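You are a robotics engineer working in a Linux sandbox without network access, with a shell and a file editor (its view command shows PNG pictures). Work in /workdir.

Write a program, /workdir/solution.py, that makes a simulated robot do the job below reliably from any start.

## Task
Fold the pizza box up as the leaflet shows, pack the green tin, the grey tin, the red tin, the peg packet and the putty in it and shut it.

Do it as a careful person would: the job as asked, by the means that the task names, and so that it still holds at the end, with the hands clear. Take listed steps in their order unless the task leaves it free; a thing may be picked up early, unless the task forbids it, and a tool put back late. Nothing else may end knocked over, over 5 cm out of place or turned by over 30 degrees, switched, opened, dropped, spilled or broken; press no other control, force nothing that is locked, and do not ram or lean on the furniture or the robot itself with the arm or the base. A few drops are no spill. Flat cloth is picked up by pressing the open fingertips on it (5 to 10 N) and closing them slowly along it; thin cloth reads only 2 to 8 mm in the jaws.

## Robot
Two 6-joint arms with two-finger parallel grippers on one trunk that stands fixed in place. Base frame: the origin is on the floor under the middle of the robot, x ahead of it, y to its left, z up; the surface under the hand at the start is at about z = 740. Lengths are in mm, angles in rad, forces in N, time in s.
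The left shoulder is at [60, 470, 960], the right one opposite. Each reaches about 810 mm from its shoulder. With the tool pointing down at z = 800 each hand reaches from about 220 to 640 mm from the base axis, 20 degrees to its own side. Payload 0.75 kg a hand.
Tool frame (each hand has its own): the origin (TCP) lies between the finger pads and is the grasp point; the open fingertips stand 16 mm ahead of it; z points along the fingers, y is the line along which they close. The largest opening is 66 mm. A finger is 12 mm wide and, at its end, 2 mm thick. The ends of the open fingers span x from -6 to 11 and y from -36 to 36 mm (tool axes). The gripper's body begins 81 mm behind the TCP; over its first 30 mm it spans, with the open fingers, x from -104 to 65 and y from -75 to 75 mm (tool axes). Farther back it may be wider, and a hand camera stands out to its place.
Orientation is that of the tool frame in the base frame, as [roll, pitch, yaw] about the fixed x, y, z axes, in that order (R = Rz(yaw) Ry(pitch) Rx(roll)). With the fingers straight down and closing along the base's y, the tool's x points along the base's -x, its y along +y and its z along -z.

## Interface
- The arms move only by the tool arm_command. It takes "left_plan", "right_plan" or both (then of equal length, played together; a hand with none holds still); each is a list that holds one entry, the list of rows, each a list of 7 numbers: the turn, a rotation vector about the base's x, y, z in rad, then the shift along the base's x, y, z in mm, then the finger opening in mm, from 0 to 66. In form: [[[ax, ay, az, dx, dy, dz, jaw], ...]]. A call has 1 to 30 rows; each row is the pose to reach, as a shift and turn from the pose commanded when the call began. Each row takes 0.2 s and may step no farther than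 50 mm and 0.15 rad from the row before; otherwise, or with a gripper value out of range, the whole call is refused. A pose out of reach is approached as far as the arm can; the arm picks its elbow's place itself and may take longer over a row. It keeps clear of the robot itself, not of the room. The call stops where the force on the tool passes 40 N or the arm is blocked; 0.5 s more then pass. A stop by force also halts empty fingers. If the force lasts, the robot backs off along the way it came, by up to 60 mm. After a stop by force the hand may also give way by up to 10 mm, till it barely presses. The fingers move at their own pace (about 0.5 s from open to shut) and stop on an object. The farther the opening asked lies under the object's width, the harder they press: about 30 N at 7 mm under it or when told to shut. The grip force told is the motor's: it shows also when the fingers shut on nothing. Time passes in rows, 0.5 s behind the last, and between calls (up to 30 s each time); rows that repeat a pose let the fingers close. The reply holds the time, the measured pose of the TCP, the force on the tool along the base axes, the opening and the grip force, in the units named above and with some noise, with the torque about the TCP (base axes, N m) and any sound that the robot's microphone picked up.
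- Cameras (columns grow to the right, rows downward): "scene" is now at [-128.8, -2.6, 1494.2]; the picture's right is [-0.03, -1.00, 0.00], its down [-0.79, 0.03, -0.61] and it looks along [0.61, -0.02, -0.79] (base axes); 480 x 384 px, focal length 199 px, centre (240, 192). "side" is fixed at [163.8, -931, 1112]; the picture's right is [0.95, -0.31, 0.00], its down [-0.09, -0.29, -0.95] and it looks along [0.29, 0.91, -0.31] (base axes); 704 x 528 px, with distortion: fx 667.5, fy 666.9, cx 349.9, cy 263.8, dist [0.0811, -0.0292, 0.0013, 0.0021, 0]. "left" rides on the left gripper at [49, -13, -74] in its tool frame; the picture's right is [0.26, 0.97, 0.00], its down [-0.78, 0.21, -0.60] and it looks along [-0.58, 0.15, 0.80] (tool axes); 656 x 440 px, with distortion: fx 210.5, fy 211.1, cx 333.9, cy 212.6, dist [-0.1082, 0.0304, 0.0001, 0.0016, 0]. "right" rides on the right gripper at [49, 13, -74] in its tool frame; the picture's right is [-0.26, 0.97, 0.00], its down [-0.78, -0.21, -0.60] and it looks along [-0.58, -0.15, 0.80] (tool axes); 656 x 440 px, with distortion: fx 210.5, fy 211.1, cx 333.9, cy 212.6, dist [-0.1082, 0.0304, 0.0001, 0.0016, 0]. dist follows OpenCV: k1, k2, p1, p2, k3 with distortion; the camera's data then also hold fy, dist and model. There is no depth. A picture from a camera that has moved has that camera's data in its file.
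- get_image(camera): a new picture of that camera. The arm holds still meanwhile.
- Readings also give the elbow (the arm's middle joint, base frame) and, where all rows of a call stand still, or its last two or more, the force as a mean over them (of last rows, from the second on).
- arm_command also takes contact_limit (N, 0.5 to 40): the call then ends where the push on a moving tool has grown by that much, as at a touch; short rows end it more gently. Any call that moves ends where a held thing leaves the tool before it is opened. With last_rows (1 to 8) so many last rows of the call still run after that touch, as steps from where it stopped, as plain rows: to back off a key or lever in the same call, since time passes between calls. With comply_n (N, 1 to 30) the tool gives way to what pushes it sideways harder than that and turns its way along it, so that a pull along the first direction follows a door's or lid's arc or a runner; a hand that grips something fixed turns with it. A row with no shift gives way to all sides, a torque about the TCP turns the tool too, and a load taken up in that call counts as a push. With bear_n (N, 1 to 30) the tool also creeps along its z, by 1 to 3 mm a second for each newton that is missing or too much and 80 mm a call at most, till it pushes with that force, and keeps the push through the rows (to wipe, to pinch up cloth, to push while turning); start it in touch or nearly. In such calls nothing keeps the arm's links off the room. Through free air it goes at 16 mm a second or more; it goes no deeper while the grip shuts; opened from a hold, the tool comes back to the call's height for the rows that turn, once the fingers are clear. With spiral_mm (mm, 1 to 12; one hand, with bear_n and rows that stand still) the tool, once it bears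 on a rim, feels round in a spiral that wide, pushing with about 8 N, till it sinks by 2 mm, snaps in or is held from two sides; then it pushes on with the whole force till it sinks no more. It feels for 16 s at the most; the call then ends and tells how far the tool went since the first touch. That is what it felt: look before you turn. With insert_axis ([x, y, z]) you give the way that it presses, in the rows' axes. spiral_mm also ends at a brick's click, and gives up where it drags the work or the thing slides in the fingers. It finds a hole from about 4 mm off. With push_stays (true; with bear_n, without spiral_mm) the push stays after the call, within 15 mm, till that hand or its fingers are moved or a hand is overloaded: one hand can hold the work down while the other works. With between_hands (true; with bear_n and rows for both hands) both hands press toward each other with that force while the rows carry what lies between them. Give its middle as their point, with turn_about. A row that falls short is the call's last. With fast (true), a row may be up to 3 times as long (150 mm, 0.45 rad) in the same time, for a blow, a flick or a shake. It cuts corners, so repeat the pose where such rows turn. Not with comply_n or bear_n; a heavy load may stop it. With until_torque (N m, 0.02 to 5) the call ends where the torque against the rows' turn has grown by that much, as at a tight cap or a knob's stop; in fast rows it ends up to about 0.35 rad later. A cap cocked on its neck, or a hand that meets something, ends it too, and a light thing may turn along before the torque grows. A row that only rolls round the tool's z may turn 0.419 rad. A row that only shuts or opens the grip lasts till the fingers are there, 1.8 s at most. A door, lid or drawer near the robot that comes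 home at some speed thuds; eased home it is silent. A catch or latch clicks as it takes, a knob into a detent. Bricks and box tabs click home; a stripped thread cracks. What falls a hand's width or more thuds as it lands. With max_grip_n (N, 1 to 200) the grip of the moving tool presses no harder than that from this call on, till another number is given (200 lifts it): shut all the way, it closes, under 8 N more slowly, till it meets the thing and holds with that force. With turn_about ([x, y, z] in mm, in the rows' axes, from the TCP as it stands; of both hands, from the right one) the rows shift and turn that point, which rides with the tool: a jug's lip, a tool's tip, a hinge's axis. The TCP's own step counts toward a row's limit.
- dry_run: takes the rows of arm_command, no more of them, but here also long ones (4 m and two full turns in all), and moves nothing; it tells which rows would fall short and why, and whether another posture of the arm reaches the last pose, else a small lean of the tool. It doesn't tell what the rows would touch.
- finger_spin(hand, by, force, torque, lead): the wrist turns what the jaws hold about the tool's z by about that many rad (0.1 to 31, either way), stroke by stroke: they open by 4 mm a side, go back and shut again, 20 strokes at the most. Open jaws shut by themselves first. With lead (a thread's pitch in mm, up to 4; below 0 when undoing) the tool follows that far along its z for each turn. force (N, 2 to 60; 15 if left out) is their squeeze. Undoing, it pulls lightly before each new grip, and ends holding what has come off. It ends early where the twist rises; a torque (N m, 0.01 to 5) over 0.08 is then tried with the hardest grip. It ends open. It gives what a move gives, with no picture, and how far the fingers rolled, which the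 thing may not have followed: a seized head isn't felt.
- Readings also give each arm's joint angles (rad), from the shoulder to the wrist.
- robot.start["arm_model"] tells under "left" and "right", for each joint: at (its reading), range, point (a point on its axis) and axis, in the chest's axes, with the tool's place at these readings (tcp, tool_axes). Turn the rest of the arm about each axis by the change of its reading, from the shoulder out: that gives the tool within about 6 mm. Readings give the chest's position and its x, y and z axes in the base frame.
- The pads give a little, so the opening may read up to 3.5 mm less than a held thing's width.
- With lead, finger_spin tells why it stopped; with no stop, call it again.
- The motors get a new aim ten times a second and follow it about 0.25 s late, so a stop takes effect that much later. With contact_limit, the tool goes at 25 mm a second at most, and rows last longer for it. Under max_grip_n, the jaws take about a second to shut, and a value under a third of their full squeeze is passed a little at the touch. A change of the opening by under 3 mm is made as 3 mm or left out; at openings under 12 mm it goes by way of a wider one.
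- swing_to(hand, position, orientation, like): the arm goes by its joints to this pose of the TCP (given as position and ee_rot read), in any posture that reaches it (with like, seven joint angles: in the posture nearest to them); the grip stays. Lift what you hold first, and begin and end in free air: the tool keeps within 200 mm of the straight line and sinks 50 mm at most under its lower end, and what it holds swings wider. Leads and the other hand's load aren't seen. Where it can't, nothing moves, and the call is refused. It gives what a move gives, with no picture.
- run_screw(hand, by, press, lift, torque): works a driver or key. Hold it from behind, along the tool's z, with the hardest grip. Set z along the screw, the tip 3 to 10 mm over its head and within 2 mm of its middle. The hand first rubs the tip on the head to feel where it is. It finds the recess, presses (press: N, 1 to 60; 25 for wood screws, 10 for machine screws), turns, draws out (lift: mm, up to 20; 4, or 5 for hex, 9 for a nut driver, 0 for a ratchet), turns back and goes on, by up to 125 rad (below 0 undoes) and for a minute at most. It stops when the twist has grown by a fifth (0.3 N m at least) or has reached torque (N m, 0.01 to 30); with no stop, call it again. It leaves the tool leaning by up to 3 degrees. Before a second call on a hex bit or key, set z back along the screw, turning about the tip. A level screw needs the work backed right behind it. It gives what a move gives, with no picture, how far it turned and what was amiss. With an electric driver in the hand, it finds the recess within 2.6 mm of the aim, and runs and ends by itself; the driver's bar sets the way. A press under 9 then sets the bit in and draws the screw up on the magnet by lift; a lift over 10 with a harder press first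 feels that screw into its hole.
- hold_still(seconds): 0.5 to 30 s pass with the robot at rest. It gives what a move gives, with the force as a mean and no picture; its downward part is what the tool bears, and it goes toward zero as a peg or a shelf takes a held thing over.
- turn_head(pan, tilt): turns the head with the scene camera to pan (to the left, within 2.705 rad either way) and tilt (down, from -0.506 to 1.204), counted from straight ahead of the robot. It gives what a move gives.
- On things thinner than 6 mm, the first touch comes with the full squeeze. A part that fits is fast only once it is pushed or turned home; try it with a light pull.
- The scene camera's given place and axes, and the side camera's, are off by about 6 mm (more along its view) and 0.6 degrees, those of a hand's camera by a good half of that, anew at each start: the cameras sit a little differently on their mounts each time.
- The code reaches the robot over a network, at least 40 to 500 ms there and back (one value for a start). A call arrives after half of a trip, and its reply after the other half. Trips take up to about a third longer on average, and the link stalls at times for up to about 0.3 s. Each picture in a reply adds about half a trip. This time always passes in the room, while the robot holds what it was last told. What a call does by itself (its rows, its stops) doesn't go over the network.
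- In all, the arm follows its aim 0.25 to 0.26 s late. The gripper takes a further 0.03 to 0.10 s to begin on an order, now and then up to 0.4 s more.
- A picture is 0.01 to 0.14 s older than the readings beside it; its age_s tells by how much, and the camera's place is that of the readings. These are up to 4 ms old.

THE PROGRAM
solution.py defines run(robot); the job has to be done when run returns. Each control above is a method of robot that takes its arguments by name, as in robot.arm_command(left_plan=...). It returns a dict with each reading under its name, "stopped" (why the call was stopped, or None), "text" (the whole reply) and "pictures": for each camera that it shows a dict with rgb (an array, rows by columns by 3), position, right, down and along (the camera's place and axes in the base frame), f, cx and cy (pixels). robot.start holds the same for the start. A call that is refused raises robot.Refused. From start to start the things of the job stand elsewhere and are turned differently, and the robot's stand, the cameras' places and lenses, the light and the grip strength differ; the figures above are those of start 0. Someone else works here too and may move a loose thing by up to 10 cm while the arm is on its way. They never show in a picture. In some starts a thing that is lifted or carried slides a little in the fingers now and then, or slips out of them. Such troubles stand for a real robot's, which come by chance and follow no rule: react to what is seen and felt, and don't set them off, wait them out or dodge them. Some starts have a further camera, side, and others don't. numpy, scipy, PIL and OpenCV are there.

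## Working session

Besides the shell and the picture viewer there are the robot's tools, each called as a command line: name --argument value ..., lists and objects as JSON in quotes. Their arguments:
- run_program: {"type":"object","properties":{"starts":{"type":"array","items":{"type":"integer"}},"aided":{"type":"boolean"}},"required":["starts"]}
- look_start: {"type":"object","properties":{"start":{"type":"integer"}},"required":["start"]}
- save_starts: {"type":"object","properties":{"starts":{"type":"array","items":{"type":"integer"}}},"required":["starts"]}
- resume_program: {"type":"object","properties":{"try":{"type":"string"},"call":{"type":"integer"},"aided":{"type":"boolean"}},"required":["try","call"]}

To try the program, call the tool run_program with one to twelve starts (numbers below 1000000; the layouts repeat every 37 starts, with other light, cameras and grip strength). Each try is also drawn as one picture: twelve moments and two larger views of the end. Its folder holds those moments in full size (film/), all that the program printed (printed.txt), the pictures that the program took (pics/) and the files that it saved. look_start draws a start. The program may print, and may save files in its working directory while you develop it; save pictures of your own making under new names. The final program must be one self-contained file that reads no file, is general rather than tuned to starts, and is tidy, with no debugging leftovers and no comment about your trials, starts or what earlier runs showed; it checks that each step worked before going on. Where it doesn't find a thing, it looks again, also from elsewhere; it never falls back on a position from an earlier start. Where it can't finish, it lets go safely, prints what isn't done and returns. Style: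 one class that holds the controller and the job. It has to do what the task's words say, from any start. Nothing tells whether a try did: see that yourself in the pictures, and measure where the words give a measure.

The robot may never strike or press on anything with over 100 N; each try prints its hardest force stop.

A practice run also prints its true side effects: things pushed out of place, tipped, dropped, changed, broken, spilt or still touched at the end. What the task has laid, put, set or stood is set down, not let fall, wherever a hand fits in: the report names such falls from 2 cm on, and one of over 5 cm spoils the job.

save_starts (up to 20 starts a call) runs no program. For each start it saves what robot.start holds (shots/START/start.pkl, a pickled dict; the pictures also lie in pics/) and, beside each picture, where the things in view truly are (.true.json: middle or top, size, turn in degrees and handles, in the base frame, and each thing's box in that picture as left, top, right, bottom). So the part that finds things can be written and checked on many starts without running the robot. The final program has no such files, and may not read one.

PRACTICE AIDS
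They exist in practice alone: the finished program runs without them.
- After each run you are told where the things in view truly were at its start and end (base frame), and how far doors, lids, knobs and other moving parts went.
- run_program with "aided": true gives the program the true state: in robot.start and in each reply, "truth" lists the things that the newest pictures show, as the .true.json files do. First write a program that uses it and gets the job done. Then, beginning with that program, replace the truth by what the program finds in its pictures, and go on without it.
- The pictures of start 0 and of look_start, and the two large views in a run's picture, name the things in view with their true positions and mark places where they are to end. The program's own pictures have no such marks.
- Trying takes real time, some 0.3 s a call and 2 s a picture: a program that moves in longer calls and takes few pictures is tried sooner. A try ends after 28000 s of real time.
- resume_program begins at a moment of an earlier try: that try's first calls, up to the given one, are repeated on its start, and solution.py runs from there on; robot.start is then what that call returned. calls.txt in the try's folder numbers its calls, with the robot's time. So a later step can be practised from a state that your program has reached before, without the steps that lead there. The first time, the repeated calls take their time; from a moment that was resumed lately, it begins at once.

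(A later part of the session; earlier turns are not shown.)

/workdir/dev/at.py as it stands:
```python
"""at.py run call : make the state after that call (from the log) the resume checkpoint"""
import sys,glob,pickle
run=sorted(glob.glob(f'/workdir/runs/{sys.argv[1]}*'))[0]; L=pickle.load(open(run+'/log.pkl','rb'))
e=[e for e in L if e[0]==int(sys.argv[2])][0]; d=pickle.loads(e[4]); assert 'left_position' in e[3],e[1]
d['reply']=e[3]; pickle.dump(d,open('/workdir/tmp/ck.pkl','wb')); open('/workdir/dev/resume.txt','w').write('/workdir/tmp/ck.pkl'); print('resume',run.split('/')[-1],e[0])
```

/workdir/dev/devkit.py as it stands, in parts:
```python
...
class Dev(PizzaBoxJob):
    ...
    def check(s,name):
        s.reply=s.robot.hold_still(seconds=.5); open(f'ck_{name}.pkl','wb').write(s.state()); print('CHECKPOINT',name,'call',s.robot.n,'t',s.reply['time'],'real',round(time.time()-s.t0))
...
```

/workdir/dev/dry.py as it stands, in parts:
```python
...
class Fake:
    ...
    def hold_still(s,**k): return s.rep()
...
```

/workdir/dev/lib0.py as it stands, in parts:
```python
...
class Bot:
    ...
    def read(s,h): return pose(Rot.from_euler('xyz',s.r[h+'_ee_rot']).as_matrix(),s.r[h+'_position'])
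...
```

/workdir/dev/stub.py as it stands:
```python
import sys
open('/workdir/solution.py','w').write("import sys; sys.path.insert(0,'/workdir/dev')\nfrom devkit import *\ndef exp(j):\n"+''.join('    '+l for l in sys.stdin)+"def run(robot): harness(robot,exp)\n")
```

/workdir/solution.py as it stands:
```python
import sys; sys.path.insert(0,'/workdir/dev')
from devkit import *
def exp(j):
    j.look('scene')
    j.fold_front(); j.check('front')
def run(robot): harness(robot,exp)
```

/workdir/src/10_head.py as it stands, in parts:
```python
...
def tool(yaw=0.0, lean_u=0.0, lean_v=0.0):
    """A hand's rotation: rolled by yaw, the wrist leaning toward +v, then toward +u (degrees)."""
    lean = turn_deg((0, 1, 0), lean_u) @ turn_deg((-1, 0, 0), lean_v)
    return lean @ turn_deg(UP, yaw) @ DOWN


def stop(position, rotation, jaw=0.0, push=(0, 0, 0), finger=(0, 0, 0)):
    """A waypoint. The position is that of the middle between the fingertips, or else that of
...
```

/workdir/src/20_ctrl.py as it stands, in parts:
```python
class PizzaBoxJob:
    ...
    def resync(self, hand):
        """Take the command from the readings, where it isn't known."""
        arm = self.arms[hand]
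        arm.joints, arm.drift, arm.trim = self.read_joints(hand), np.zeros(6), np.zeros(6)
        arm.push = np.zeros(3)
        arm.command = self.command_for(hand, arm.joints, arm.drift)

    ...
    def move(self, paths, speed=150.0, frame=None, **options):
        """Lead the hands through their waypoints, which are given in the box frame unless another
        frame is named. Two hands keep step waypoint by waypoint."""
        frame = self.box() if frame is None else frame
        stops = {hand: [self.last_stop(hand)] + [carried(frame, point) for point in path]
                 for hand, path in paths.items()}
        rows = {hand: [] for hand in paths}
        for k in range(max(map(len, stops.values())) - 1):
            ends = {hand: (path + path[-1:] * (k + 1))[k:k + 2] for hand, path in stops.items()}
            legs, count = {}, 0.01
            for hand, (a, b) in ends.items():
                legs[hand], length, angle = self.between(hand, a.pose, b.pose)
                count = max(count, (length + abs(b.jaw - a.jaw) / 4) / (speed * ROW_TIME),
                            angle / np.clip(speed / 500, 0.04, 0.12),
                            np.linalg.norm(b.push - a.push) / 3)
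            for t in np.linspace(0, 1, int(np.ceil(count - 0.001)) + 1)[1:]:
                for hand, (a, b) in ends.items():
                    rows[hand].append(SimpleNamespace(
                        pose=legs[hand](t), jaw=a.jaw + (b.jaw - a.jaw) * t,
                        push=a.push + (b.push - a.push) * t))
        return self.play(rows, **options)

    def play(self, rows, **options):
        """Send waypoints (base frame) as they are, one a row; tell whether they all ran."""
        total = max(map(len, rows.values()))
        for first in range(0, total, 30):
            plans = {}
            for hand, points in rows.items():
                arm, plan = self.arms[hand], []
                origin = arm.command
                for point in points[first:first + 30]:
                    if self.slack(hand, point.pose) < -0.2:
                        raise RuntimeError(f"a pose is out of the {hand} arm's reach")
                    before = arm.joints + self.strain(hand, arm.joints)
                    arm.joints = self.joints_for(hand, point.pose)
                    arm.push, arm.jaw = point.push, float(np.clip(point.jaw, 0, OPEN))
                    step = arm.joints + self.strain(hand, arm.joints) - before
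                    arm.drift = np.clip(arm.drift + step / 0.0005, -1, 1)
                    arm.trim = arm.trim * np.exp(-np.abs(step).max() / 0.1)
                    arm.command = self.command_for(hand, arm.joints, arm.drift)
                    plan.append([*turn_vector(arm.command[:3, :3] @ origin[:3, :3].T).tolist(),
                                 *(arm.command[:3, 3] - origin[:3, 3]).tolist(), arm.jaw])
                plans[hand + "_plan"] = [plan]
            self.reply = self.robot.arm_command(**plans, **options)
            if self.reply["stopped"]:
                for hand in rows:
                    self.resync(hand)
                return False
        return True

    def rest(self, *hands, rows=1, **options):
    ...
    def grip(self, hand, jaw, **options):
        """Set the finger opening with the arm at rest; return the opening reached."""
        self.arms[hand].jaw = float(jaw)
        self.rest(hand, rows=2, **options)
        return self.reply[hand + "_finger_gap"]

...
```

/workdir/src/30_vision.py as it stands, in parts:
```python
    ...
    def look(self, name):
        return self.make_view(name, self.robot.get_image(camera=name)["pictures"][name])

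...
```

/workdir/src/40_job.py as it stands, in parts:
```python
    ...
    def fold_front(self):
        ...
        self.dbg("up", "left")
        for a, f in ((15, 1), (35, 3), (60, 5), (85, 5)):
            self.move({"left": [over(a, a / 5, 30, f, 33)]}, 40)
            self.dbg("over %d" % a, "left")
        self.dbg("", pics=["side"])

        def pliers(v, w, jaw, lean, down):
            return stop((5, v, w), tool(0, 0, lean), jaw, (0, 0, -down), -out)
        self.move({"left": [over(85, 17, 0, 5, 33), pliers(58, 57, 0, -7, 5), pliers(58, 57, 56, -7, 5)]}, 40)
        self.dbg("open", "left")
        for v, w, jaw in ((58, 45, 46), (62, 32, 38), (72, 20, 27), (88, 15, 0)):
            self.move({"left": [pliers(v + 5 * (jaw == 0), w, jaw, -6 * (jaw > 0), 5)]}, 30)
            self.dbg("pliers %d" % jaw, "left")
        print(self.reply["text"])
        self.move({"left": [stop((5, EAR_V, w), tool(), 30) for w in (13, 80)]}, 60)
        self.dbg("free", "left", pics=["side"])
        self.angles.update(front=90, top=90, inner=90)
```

resume_program --try "033_start2" --call 77 --aided true

```text
start 2: the program ran to its end; ended at 262 s after 25 calls; force stops 1, the hardest at 46 N; side effects: pz box is still touched; pz box inner is still touched; picture: runs/034_start2/film.png
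truly, at the start (base frame, mm): pizza box middle [361.0, -26.0, 741.0], turned -178.0 degrees; green tin middle [562.0, 15.0, 752.0], turned 104.0 degrees; pizza box inside top [361.0, -28.0, 743.0], turned -178.0 degrees; grey tin middle [579.0, 99.0, 752.0], turned 154.0 degrees; red tin middle [635.0, 72.0, 752.0], turned 96.0 degrees; peg packet middle [601.0, -87.0, 749.0], turned 168.0 degrees; putty middle [592.0, -183.0, 750.0], turned 64.0 degrees; pizza box inner wall middle [354.0, 156.0, 741.0], turned to -0.0 degrees (shut 90.0, open 0.0); pizza box wall top middle [355.0, 127.0, 741.0], turned to -0.0 degrees (shut 90.0, open 0.0); pizza box front wall middle [356.0, 97.0, 741.0], turned to -0.0 degrees (shut 90.0, open 0.0); pizza box right front ear middle [238.0, 92.0, 741.0], turned to -0.0 degrees (shut 90.0, open 0.0); pizza box back wall middle [366.0, -149.0, 741.0], turned to -0.0 degrees (shut 90.0, open 0.0); pizza box right back ear middle [248.0, -153.0, 741.0], turned to 0.0 degrees (shut 90.0, open 0.0); pizza box left front ear middle [474.0, 101.0, 741.0], turned to -0.0 degrees (shut 90.0, open 0.0); pizza box right side middle [243.0, -31.0, 741.0], turned to 0.0 degrees (shut 90.0, open 0.0); pizza box lid middle [371.0, -267.0, 741.0], turned to 0.0 degrees (shut 90.0, open 0.0)
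truly, at the end (base frame, mm): pizza box middle [391.0, -18.0, 741.0], turned -179.0 degrees; green tin middle [562.0, 15.0, 752.0], turned 104.0 degrees; pizza box inside top [392.0, -20.0, 743.0], turned -179.0 degrees; grey tin middle [579.0, 99.0, 752.0], turned 154.0 degrees; red tin middle [635.0, 72.0, 752.0], turned 96.0 degrees; peg packet middle [601.0, -87.0, 749.0], turned 168.0 degrees; putty middle [592.0, -183.0, 750.0], turned 64.0 degrees; pizza box inner wall middle [390.0, 68.0, 813.0], turned to 18.7 degrees (shut 90.0, open 0.0); pizza box wall top middle [390.0, 91.0, 795.0], turned to 51.2 degrees (shut 90.0, open 0.0); pizza box front wall middle [390.0, 86.0, 767.0], turned to 73.9 degrees (shut 90.0, open 0.0); pizza box back wall middle [393.0, -141.0, 741.0], turned to 0.0 degrees (shut 90.0, open 0.0); pizza box left front ear middle [455.0, 77.0, 771.0], turned to 88.0 degrees (shut 90.0, open 0.0); pizza box right side middle [298.0, -19.0, 768.0], turned to 85.2 degrees (shut 90.0, open 0.0); pizza box right front ear middle [326.0, 75.0, 770.0], turned to 88.1 degrees (shut 90.0, open 0.0); pizza box right back ear middle [296.0, -142.0, 768.0], turned to -6.3 degrees (shut 90.0, open 0.0); pizza box left side middle [486.0, -17.0, 768.0], turned to 84.5 degrees (shut 90.0, open 0.0)
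truly, parts that move: pizza box inner wall turns from 90 (shut) to 0 (open) degrees: -0 at the start, -0 to 34.5 on the way, 18.7 at the end; pizza box wall top turns from 90 (shut) to 0 (open) degrees: -0 at the start, -0 to 78.4 on the way, 51.2 at the end; pizza box front wall turns from 90 (shut) to 0 (open) degrees: -0 at the start, -0 to 91.2 on the way, 73.9 at the end; pizza box right front ear turns from 90 (shut) to 0 (open) degrees: -0 at the start, -15.7 to 149.2 on the way, 88.1 at the end; pizza box back wall turns from 90 (shut) to 0 (open) degrees: -0 at the start, -0 to 0.3 on the way, 0 at the end; pizza box right back ear turns from 90 (shut) to 0 (open) degrees: 0 at the start, -6.4 to 0 on the way, -6.3 at the end; pizza box left front ear turns from 90 (shut) to 0 (open) degrees: -0 at the start, -14.4 to 149.7 on the way, 88 at the end; pizza box right side turns from 90 (shut) to 0 (open) degrees: 0 at the start, 0 to 89.4 on the way, 85.2 at the end
```

```bash
cd /workdir; ./o | grep -v '^left\|^right\|^chest\|^head'
```

```text
== /workdir/runs/034_start2
[81] met L [  4.6 186.    3.7] e[-0.4 -0.8  1.4] g41 f[-3  8 -1] | box=389 -14 741 y1 t0
[83] under L [  3.6 185.8   3.2] e[-1.4 -1.   0.9] g41 f[-2  6 -2] | FS=84 inner=0.9 top=0.7
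[84] 90 L [  5.1  82.7 111.6] e[0.1 0.4 0.9] g40 f[-6  6  1] | front=81 inner=7 top=8
[85] rest L [  4.7 188.9  70.8] e[-0.3 -1.7  0.7] g40 f[ 5 -3 -2] | front=38 inner=1.4 top=1.4
[87] pinched L [  8.7 162.9  56. ] e[ 3.7 -2.3 -0.1] g2 f[-2  3  4] | inner=2.9 top=2.6
[88] creased L [  9.2 124.6  77.6] e[ 4.2 -2.2  4.5] g2 f[-3  6  4] | front=55 inner=30 top=15
[89] up L [ 9.  94.2 87.1] e[ 4.   3.9 -1.6] g2 f[-6 10 -1] | front=86 inner=13 top=3.7
[90] over 15 L [ 7.4 70.2 88.3] e[2.4 0.6 1.3] g30 f[ 7 -6  0] | FFE=90 NFE=90 front=91 inner=16 top=5
[91] over 35 L [ 7.2 60.6 84.8] e[2.2 1.3 1.6] g31 f[ 6 -4  1] | FFE=96 NFE=98 inner=26 top=14
[92] over 60 L [ 7.2 51.3 77.2] e[2.2 1.3 3.2] g30 f[ 6 -4  3] | FFE=100 NFE=101 inner=29 top=32
[93] over 85 L [ 7.  46.9 66.5] e[2.  0.9 4.8] g30 f[ 4 -5  3] | FFE=98 NFE=100 top=55
[94]  | NFE=99
[95] open L [ 5.6 83.9 61.2] e[ 0.6 -1.8  0.8] g56 f[  7 -10   2] | FFE=88 FS=86 NFE=88 NS=86 front=81 inner=27 top=72
[96] pliers 46 L [ 5.4 80.4 50.4] e[ 0.4 -0.5  3. ] g47 f[-6  6 14] | FFE=91 FS=88 NFE=90 NS=88 front=82 inner=35 top=76
[97] pliers 38 L [ 5.6 76.5 52.1] e[ 0.6 -4.4 18.1] g39 f[-1  1 27] | FFE=95 FS=87 NFE=95 NS=87 front=91 inner=30 top=73
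  !! call 98 stopped: stopped in row 3 (left hand): the force on the tool passed its limit at 46 N (the readings are from after the stop); the commanded pose is now the measured one
[98] pliers 27 L [ 5.6 81.2 52.7] e[0. 0. 0.] g40 f[-3  3  3] | top=74
[99] pliers 0 L [10.3 83.8 54.2] e[ 5.3 -9.2 39.2] g11 f[-5  5 38] | FS=88 NS=88 box=392 -19 741 y0 t0 inner=33 top=78
time: 257.9
stops so far: 1, the hardest at 46 N
[101] free L [ 6.9 94.4 77.2] e[ 1.9  1.2 -2.8] g30 f[ 0  0 -3] | FFE=88 FS=85 NFE=88 NS=85 box=391 -18 741 y1 t0 front=74 inner=19 top=51
CHECKPOINT front call 102 t 262.1 real 68
real 68
```

```bash
cd /workdir; python3 - <<'E'
s=open('src/40_job.py').read()
s=s.replace("(0, 0, -down), -out)","(0, -1.5 * (jaw > 50), -down), -out)")
s=s.replace("pliers(58, 57, 56, -7, 5)]}, 40","pliers(58, 57, 64, -7, 5)]}, 30")
s=s.replace("((58, 45, 46), (62, 32, 38), (72, 20, 27), (88, 15, 0))","((59, 45, 60), (64, 34, 52), (70, 27, 31), (78, 20, 21), (88, 18, 0))")
open('src/40_job.py','w').write(s)
c=open('src/20_ctrl.py').read()
c=c.replace('''        return self.play(rows, **options)

    def play''','''        # The jaws answer about a row sooner than the arm does, so they are told a row later.
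        if any(len({point.jaw for point in path}) > 1 for path in stops.values()):
            for hand, points in rows.items():
                jaws = [self.arms[hand].jaw] + [point.jaw for point in points]
                rows[hand] = [SimpleNamespace(pose=point.pose, jaw=jaw, push=point.push)
                              for point, jaw in zip(points + points[-1:], jaws)]
        return self.play(rows, **options)

    def play''')
c=c.replace('''                for hand in rows:
                    self.resync(hand)
                return False
        return True
''','''                raise RuntimeError(self.reply["stopped"])
''')
open('src/20_ctrl.py','w').write(c)
E
python3 dev/dry.py
```

```text
dry ok, calls 99 robot time 44
```

resume_program --try "033_start2" --call 77 --aided true

```text
start 2: the program ran to its end; ended at 261 s after 23 calls; force stops 0; side effects: pz box is still touched; pz box front is still touched; pz box inner is still touched; picture: runs/035_start2/film.png
truly, at the start (base frame, mm): pizza box middle [361.0, -26.0, 741.0], turned -178.0 degrees; green tin middle [562.0, 15.0, 752.0], turned 104.0 degrees; pizza box inside top [361.0, -28.0, 743.0], turned -178.0 degrees; grey tin middle [579.0, 99.0, 752.0], turned 154.0 degrees; red tin middle [635.0, 72.0, 752.0], turned 96.0 degrees; peg packet middle [601.0, -87.0, 749.0], turned 168.0 degrees; putty middle [592.0, -183.0, 750.0], turned 64.0 degrees; pizza box inner wall middle [354.0, 156.0, 741.0], turned to -0.0 degrees (shut 90.0, open 0.0); pizza box wall top middle [355.0, 127.0, 741.0], turned to -0.0 degrees (shut 90.0, open 0.0); pizza box front wall middle [356.0, 97.0, 741.0], turned to -0.0 degrees (shut 90.0, open 0.0); pizza box right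 front ear middle [238.0, 92.0, 741.0], turned to -0.0 degrees (shut 90.0, open 0.0); pizza box back wall middle [366.0, -149.0, 741.0], turned to -0.0 degrees (shut 90.0, open 0.0); pizza box right back ear middle [248.0, -153.0, 741.0], turned to 0.0 degrees (shut 90.0, open 0.0); pizza box left front ear middle [474.0, 101.0, 741.0], turned to -0.0 degrees (shut 90.0, open 0.0); pizza box right side middle [243.0, -31.0, 741.0], turned to 0.0 degrees (shut 90.0, open 0.0); pizza box lid middle [371.0, -267.0, 741.0], turned to 0.0 degrees (shut 90.0, open 0.0)
truly, at the end (base frame, mm): pizza box middle [390.0, -13.0, 742.0], turned -179.0 degrees; green tin middle [562.0, 15.0, 752.0], turned 104.0 degrees; pizza box inside top [390.0, -15.0, 743.0], turned -179.0 degrees; grey tin middle [579.0, 99.0, 752.0], turned 154.0 degrees; red tin middle [635.0, 72.0, 752.0], turned 96.0 degrees; peg packet middle [601.0, -87.0, 749.0], turned 168.0 degrees; putty middle [592.0, -183.0, 750.0], turned 64.0 degrees; pizza box inner wall middle [388.0, 69.0, 770.0], turned to 78.6 degrees (shut 90.0, open 0.0); pizza box wall top middle [388.0, 79.0, 795.0], turned to 84.3 degrees (shut 90.0, open 0.0); pizza box front wall middle [388.0, 83.0, 768.0], turned to 90.5 degrees (shut 90.0, open 0.0); pizza box left front ear middle [451.0, 81.0, 769.0], turned to 90.1 degrees (shut 90.0, open 0.0); pizza box right front ear middle [326.0, 79.0, 769.0], turned to 90.2 degrees (shut 90.0, open 0.0); pizza box back wall middle [392.0, -136.0, 742.0], turned to 0.2 degrees (shut 90.0, open 0.0); pizza box right side middle [298.0, -15.0, 768.0], turned to 89.0 degrees (shut 90.0, open 0.0); pizza box right back ear middle [297.0, -137.0, 768.0], turned to -6.3 degrees (shut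 90.0, open 0.0); pizza box left side middle [482.0, -12.0, 768.0], turned to 89.0 degrees (shut 90.0, open 0.0)
truly, parts that move: pizza box inner wall turns from 90 (shut) to 0 (open) degrees: -0 at the start, -0 to 78.6 on the way, 78.6 at the end; pizza box wall top turns from 90 (shut) to 0 (open) degrees: -0 at the start, -0 to 97 on the way, 84.3 at the end; pizza box front wall turns from 90 (shut) to 0 (open) degrees: -0 at the start, -0 to 91.2 on the way, 90.5 at the end; pizza box right front ear turns from 90 (shut) to 0 (open) degrees: -0 at the start, -0 to 102 on the way, 90.2 at the end; pizza box back wall turns from 90 (shut) to 0 (open) degrees: -0 at the start, -0 to 0.2 on the way, 0.2 at the end; pizza box right back ear turns from 90 (shut) to 0 (open) degrees: 0 at the start, -6.4 to 0 on the way, -6.3 at the end; pizza box left front ear turns from 90 (shut) to 0 (open) degrees: -0 at the start, -0 to 100.3 on the way, 90.1 at the end; pizza box right side turns from 90 (shut) to 0 (open) degrees: 0 at the start, 0 to 90 on the way, 89 at the end
```

```bash
cd /workdir; ./o | grep -v '^left\|^right\|^chest\|^head'
```

```text
== /workdir/runs/035_start2
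[81] met L [  4.5 186.1   3.7] e[-0.5 -0.7  1.4] g41 f[-2  8 -1] | box=390 -14 741 y1 t0
[83] under L [  3.5 186.3   3. ] e[-1.5 -0.5  0.8] g41 f[-2  6 -2] | FS=84 inner=0.7 top=1
[84] 90 L [  5.2  82.3 111.6] e[0.2 0.1 0.9] g40 f[-6  6  1] | front=82 inner=7 top=8
[85] rest L [  5.2 189.6  70.3] e[ 0.2 -1.   0.1] g40 f[ 5 -3 -2] | front=39 inner=1.4 top=1.4
[87] pinched L [  7.3 163.7  56.1] e[ 2.3 -1.5 -0. ] g2 f[-5  1  2] | front=37 inner=3.0 top=2.6
[88] creased L [  8.1 125.   77.6] e[ 3.1 -1.8  4.5] g2 f[-4  6  4] | front=54 inner=31 top=15
[89] up L [ 7.9 94.1 87.5] e[ 2.9  3.9 -1.2] g2 f[-6 10 -1] | front=86 inner=14 top=3.4
[90] over 15 L [ 7.  70.7 88.2] e[2.  1.  1.2] g30 f[ 7 -6  0] | FFE=90 NFE=90 front=91 inner=16 top=5
[91] over 35 L [ 6.8 62.3 85.7] e[1.8 2.9 2.4] g31 f[ 6 -3  0] | FFE=95 NFE=96 inner=25 top=12
[92] over 60 L [ 6.9 51.6 77.4] e[1.9 1.6 3.3] g31 f[ 4 -3  3] | FFE=100 NFE=102 inner=30 top=31
[93] over 85 L [ 6.5 46.9 66.2] e[1.5 1.  4.5] g30 f[ 4 -5  3] | NFE=101 top=55
[94]  |
[95] open L [ 5.8 85.2 61.1] e[ 0.8 -4.6  0.2] g64 f[ 5 -8  1] | FFE=92 FS=86 NFE=92 NS=86 box=389 -14 741 y1 t0 front=88 inner=26 top=67
[96] pliers 60 L [ 5.7 85.  46.1] e[ 0.7 -3.8 -2. ] g61 f[ 0 -1  5] | FS=88 NS=88 inner=33 top=79
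[97] pliers 52 L [ 5.3 86.3 35.7] e[ 0.3 -3.6 -1. ] g52 f[ 1 -2  5] | FFE=90 FS=89 NFE=90 NS=89 inner=34 top=93
[98] pliers 31 L [ 4.4 84.3 28. ] e[-0.6 -1.1 -0.7] g32 f[-5  5  7] | FS=90 NS=90 box=389 -13 741 y1 t0 front=89 inner=47 top=97
[99] pliers 21 L [ 5.4 88.8 24.5] e[0.4 0.3 3.4] g22 f[ 0 -1 15] | inner=63
  !! call 100 stopped: stopped in row 1 (left hand): the held thing left the tool; the commanded pose is now the measured one
Traceback (most recent call last):
  File "/workdir/dev/devkit.py", line 59, in harness
    try: fn(j)
         ~~^^^
  File "solution.py", line 5, in exp
    j.fold_front(); j.check('front')
    ~~~~~~~~~~~~^^
  File "/tmp/built_3882.py", line 792, in fold_front
    self.move({"left": [pliers(v + 5 * (jaw == 0), w, jaw, -6 * (jaw > 0), 5)]}, 30)
    ~~~~~~~~~^^^^^^^^^^^^^^^^^^^^^^^^^^^^^^^^^^^^^^^^^^^^^^^^^^^^^^^^^^^^^^^^^^^^^^^
  File "/tmp/built_3882.py", line 428, in move
    return self.play(rows, **options)
           ~~~~~~~~~^^^^^^^^^^^^^^^^^
  File "/tmp/built_3882.py", line 453, in play
    raise RuntimeError(self.reply["stopped"])
RuntimeError: stopped in row 1 (left hand): the held thing left the tool; the commanded pose is now the measured one
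real 69
```

```bash
cd /workdir; python3 dev/at.py 035 98; python3 dev/stub.py <<'E'
j.look('scene')
def txt(): print([l for l in j.reply['text'].split('\n') if not l.startswith(('left','right','chest','head','time'))])
j.bm(30,left=stop((5,87,27),tool(0,0,-2),31,(0,0,-3))); j.say('c','left')
j.grip('left',0); j.say('squeezed','left'); txt()
j.grip('left',24); j.say('opened','left')
j.bm(30,left=stop((5,91,10),tool(),24)); j.say('deeper','left')
j.grip('left',0); j.say('squeezed','left'); txt()
j.grip('left',24); j.say('opened','left')
j.bm(60,left=stop((5,91,90),tool(),24)); j.say('free','left',pics=['side'])
j.angles.update(front=90, top=90, inner=90); j.check('front')
E
python3 dev/dry.py
```

```text
resume 035_start2 98
dry ok, calls 105 robot time 8
```

resume_program --try "035_start2" --call 98 --aided true

```text
start 2: the program ran to its end; ended at 271 s after 10 calls; force stops 0; side effects: pz box is still touched; picture: runs/036_start2/film.png
truly, at the start (base frame, mm): pizza box middle [361.0, -26.0, 741.0], turned -178.0 degrees; green tin middle [562.0, 15.0, 752.0], turned 104.0 degrees; pizza box inside top [361.0, -28.0, 743.0], turned -178.0 degrees; grey tin middle [579.0, 99.0, 752.0], turned 154.0 degrees; red tin middle [635.0, 72.0, 752.0], turned 96.0 degrees; peg packet middle [601.0, -87.0, 749.0], turned 168.0 degrees; putty middle [592.0, -183.0, 750.0], turned 64.0 degrees; pizza box inner wall middle [354.0, 156.0, 741.0], turned to -0.0 degrees (shut 90.0, open 0.0); pizza box wall top middle [355.0, 127.0, 741.0], turned to -0.0 degrees (shut 90.0, open 0.0); pizza box front wall middle [356.0, 97.0, 741.0], turned to -0.0 degrees (shut 90.0, open 0.0); pizza box right front ear middle [238.0, 92.0, 741.0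], turned to -0.0 degrees (shut 90.0, open 0.0); pizza box back wall middle [366.0, -149.0, 741.0], turned to -0.0 degrees (shut 90.0, open 0.0); pizza box right back ear middle [248.0, -153.0, 741.0], turned to 0.0 degrees (shut 90.0, open 0.0); pizza box left front ear middle [474.0, 101.0, 741.0], turned to -0.0 degrees (shut 90.0, open 0.0); pizza box right side middle [243.0, -31.0, 741.0], turned to 0.0 degrees (shut 90.0, open 0.0); pizza box lid middle [371.0, -267.0, 741.0], turned to 0.0 degrees (shut 90.0, open 0.0)
truly, at the end (base frame, mm): pizza box middle [389.0, -13.0, 741.0], turned -179.0 degrees; green tin middle [562.0, 15.0, 752.0], turned 104.0 degrees; pizza box inside top [389.0, -15.0, 743.0], turned -179.0 degrees; grey tin middle [579.0, 99.0, 752.0], turned 154.0 degrees; red tin middle [635.0, 72.0, 752.0], turned 96.0 degrees; peg packet middle [601.0, -87.0, 749.0], turned 168.0 degrees; putty middle [592.0, -183.0, 750.0], turned 64.0 degrees; pizza box inner wall middle [387.0, 94.0, 806.0], turned to 33.8 degrees (shut 90.0, open 0.0); pizza box wall top middle [387.0, 115.0, 786.0], turned to 55.3 degrees (shut 90.0, open 0.0); pizza box back wall middle [392.0, -137.0, 742.0], turned to 0.4 degrees (shut 90.0, open 0.0); pizza box front wall middle [387.0, 100.0, 762.0], turned to 51.5 degrees (shut 90.0, open 0.0); pizza box right side middle [296.0, -15.0, 768.0], turned to 85.2 degrees (shut 90.0, open 0.0); pizza box left front ear middle [452.0, 82.0, 771.0], turned to 88.9 degrees (shut 90.0, open 0.0); pizza box right front ear middle [323.0, 79.0, 770.0], turned to 88.6 degrees (shut 90.0, open 0.0); pizza box right back ear middle [295.0, -137.0, 768.0], turned to -6.3 degrees (shut 90.0, open 0.0); pizza box left side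 middle [483.0, -12.0, 768.0], turned to 84.5 degrees (shut 90.0, open 0.0)
truly, parts that move: pizza box inner wall turns from 90 (shut) to 0 (open) degrees: -0 at the start, -0 to 65.6 on the way, 33.8 at the end; pizza box wall top turns from 90 (shut) to 0 (open) degrees: -0 at the start, -0 to 97 on the way, 55.3 at the end; pizza box front wall turns from 90 (shut) to 0 (open) degrees: -0 at the start, -0 to 91.2 on the way, 51.5 at the end; pizza box right front ear turns from 90 (shut) to 0 (open) degrees: -0 at the start, -0 to 102 on the way, 88.6 at the end; pizza box back wall turns from 90 (shut) to 0 (open) degrees: -0 at the start, -0 to 0.4 on the way, 0.4 at the end; pizza box right back ear turns from 90 (shut) to 0 (open) degrees: 0 at the start, -6.4 to 0 on the way, -6.3 at the end; pizza box left front ear turns from 90 (shut) to 0 (open) degrees: -0 at the start, -0 to 100.3 on the way, 88.9 at the end; pizza box right side turns from 90 (shut) to 0 (open) degrees: 0 at the start, 0 to 90.2 on the way, 85.2 at the end
```

```bash
cd /workdir; ./o
```

```text
== /workdir/runs/036_start2
[100] c L [ 2.8 83.6 27.8] e[-2.2 -3.4  0.8] g32 f[ 6 -9  0] | FS=90 NS=90 box=389 -13 741 y1 t0 inner=45 top=97
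[101] squeezed L [ 2.6 88.4 27.7] e[-2.4  1.4  0.7] g18 f[ 2 -3  0] | front=90 inner=65 top=94
[]
[102] opened L [ 2.8 87.5 27.9] e[-2.2  0.5  0.9] g23 f[-2  2 -3] | front=89 inner=60
[103] deeper L [ 5.7 86.5 21.5] e[ 0.7 -4.5 11.5] g23 f[ 2 -4  4] | FFE=92 NFE=92 front=91 inner=61 top=97
[104] squeezed L [ 5.9 88.  21.4] e[ 0.9 -3.  11.4] g20 f[-1  0  5] | FFE=90 NFE=90 front=89 inner=66 top=95
[]
[105] opened L [ 6.1 86.4 21.2] e[ 1.1 -4.6 11.2] g24 f[-2  0  2] | inner=62 top=94
[107] free L [ 3.8 89.1 89.5] e[-1.2 -1.9 -0.5] g24 f[ 0 -1 -3] | FFE=89 FS=85 NFE=89 NS=85 front=52 inner=34 top=55
CHECKPOINT front call 108 t 270.9 real 25
real 25
```

```bash
cd /workdir; python3 dev/at.py 035 98; python3 dev/stub.py <<'E'
j.look('scene')
def txt(): print([l for l in j.reply['text'].split('\n') if not l.startswith(('left','right','chest','head','time'))],j.reply['left_grasp_force'])
j.bm(30,left=[stop((5,86,27),tool(0,0,-2),40),stop((5,86,14),tool(0,0,-2),39,(0,0,-4))]); j.say('c','left')
for k in range(3):
    g=j.grip('left',0); j.say('squeezed','left'); txt()
    j.robot.hold_still(seconds=2); j.say('  later')
    j.bm(30,left=stop((5,99-g/2,15),tool(0,0,6),0)); j.say('rolled','left'); txt()
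    j.grip('left',g+8); j.bm(30,left=stop((5,95-g/2,13),tool(0,0,-3),g+8)); j.say('opened','left')
j.bm(60,left=stop((5,91,90),tool(),24)); j.say('free','left',pics=['side'])
j.angles.update(front=90, top=90, inner=90); j.check('front')
E
python3 dev/dry.py
```

```text
resume 035_start2 98
dry ok, calls 115 robot time 16
```

resume_program --try "035_start2" --call 98 --aided true

```text
start 2: the program ran to its end; ended at 292 s after 20 calls; force stops 0; side effects: pz box is still touched; picture: runs/037_start2/film.png
truly, at the start (base frame, mm): pizza box middle [361.0, -26.0, 741.0], turned -178.0 degrees; green tin middle [562.0, 15.0, 752.0], turned 104.0 degrees; pizza box inside top [361.0, -28.0, 743.0], turned -178.0 degrees; grey tin middle [579.0, 99.0, 752.0], turned 154.0 degrees; red tin middle [635.0, 72.0, 752.0], turned 96.0 degrees; peg packet middle [601.0, -87.0, 749.0], turned 168.0 degrees; putty middle [592.0, -183.0, 750.0], turned 64.0 degrees; pizza box inner wall middle [354.0, 156.0, 741.0], turned to -0.0 degrees (shut 90.0, open 0.0); pizza box wall top middle [355.0, 127.0, 741.0], turned to -0.0 degrees (shut 90.0, open 0.0); pizza box front wall middle [356.0, 97.0, 741.0], turned to -0.0 degrees (shut 90.0, open 0.0); pizza box right front ear middle [238.0, 92.0, 741.0], turned to -0.0 degrees (shut 90.0, open 0.0); pizza box back wall middle [366.0, -149.0, 741.0], turned to -0.0 degrees (shut 90.0, open 0.0); pizza box right back ear middle [248.0, -153.0, 741.0], turned to 0.0 degrees (shut 90.0, open 0.0); pizza box left front ear middle [474.0, 101.0, 741.0], turned to -0.0 degrees (shut 90.0, open 0.0); pizza box right side middle [243.0, -31.0, 741.0], turned to 0.0 degrees (shut 90.0, open 0.0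); pizza box lid middle [371.0, -267.0, 741.0], turned to 0.0 degrees (shut 90.0, open 0.0)
truly, at the end (base frame, mm): pizza box middle [390.0, -14.0, 741.0], turned -179.0 degrees; green tin middle [562.0, 15.0, 752.0], turned 104.0 degrees; pizza box inside top [390.0, -16.0, 743.0], turned -179.0 degrees; grey tin middle [579.0, 99.0, 752.0], turned 154.0 degrees; red tin middle [635.0, 72.0, 752.0], turned 96.0 degrees; peg packet middle [601.0, -87.0, 749.0], turned 168.0 degrees; putty middle [592.0, -183.0, 750.0], turned 64.0 degrees; pizza box inner wall middle [388.0, 89.0, 797.0], turned to 62.2 degrees (shut 90.0, open 0.0); pizza box wall top middle [388.0, 115.0, 787.0], turned to 50.8 degrees (shut 90.0, open 0.0); pizza box back wall middle [392.0, -137.0, 742.0], turned to 0.4 degrees (shut 90.0, open 0.0); pizza box front wall middle [388.0, 99.0, 762.0], turned to 51.8 degrees (shut 90.0, open 0.0); pizza box right side middle [296.0, -15.0, 768.0], turned to 85.2 degrees (shut 90.0, open 0.0); pizza box left front ear middle [453.0, 82.0, 771.0], turned to 87.1 degrees (shut 90.0, open 0.0); pizza box right front ear middle [324.0, 80.0, 770.0], turned to 87.2 degrees (shut 90.0, open 0.0); pizza box right back ear middle [295.0, -138.0, 768.0], turned to -6.3 degrees (shut 90.0, open 0.0); pizza box left side middle [484.0, -13.0, 768.0], turned to 84.5 degrees (shut 90.0, open 0.0)
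truly, parts that move: pizza box inner wall turns from 90 (shut) to 0 (open) degrees: -0 at the start, -0 to 113.8 on the way, 62.2 at the end; pizza box wall top turns from 90 (shut) to 0 (open) degrees: -0 at the start, -0 to 97.1 on the way, 50.8 at the end; pizza box front wall turns from 90 (shut) to 0 (open) degrees: -0 at the start, -0 to 90.4 on the way, 51.8 at the end; pizza box right front ear turns from 90 (shut) to 0 (open) degrees: -0 at the start, -0 to 89.9 on the way, 87.2 at the end; pizza box back wall turns from 90 (shut) to 0 (open) degrees: -0 at the start, -0 to 0.4 on the way, 0.4 at the end; pizza box right back ear turns from 90 (shut) to 0 (open) degrees: 0 at the start, -6.3 to 0 on the way, -6.3 at the end; pizza box left front ear turns from 90 (shut) to 0 (open) degrees: -0 at the start, -0 to 89.9 on the way, 87.1 at the end; pizza box right side turns from 90 (shut) to 0 (open) degrees: 0 at the start, 0 to 90 on the way, 85.2 at the end
```

```bash
cd /workdir; ./o
```

```text
== /workdir/runs/037_start2
[100] c L [ 2.4 84.7 12.5] e[-2.6 -1.3 -1.5] g40 f[-2  0  5] | FS=90 NS=90 box=389 -13 741 y1 t0 front=89 inner=53 top=97
[101] squeezed L [ 3.2 93.  11. ] e[-1.8  7.  -3. ] g8 f[-4  5 13] | FS=89 NS=89 box=390 -14 741 y1 t0 front=90 inner=111 top=69
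[] 32.5
[102]   later |
[103] rolled L [ 3.2 92.7 11.7] e[-1.8 -2.  -3.3] g9 f[  9 -12  -7] | inner=112 top=68
[] 33.0
[105] opened L [ 5.6 90.1 13.4] e[ 0.6 -0.7  0.4] g17 f[-5  6  2] | front=89 inner=99 top=71
[106] squeezed L [ 6.  93.4 13.6] e[1.  2.7 0.6] g8 f[-7  8  4] | FS=88 NS=88 front=90 inner=111 top=69
[] 33.6
[107]   later |
[108] rolled L [ 5.8 92.8 13.9] e[ 0.8 -1.9 -1.1] g9 f[  9 -11  -8] | inner=114 top=66
[] 33.3
[110] opened L [ 5.8 90.5 15.6] e[ 0.8 -0.2  2.6] g16 f[-4  6  5] | front=89 inner=98 top=74
[111] squeezed L [ 5.8 93.3 15.9] e[0.8 2.5 2.9] g8 f[-5  8  7] | front=90 inner=111 top=70
[] 33.2
[112]   later |
[113] rolled L [ 5.8 92.7 15.5] e[ 0.8 -2.1  0.5] g9 f[ 10 -13  -6] | inner=114 top=66
[] 33.2
[115] opened L [ 6.4 90.6 14.6] e[ 1.4 -0.1  1.6] g16 f[-4  4  3] | front=89 inner=102 top=70
[117] free L [ 7.  89.2 89.3] e[ 2.  -1.8 -0.7] g23 f[-1 -1 -3] | FFE=87 FS=85 NFE=87 NS=85 front=52 inner=62 top=51
CHECKPOINT front call 118 t 291.6 real 59
real 59
```

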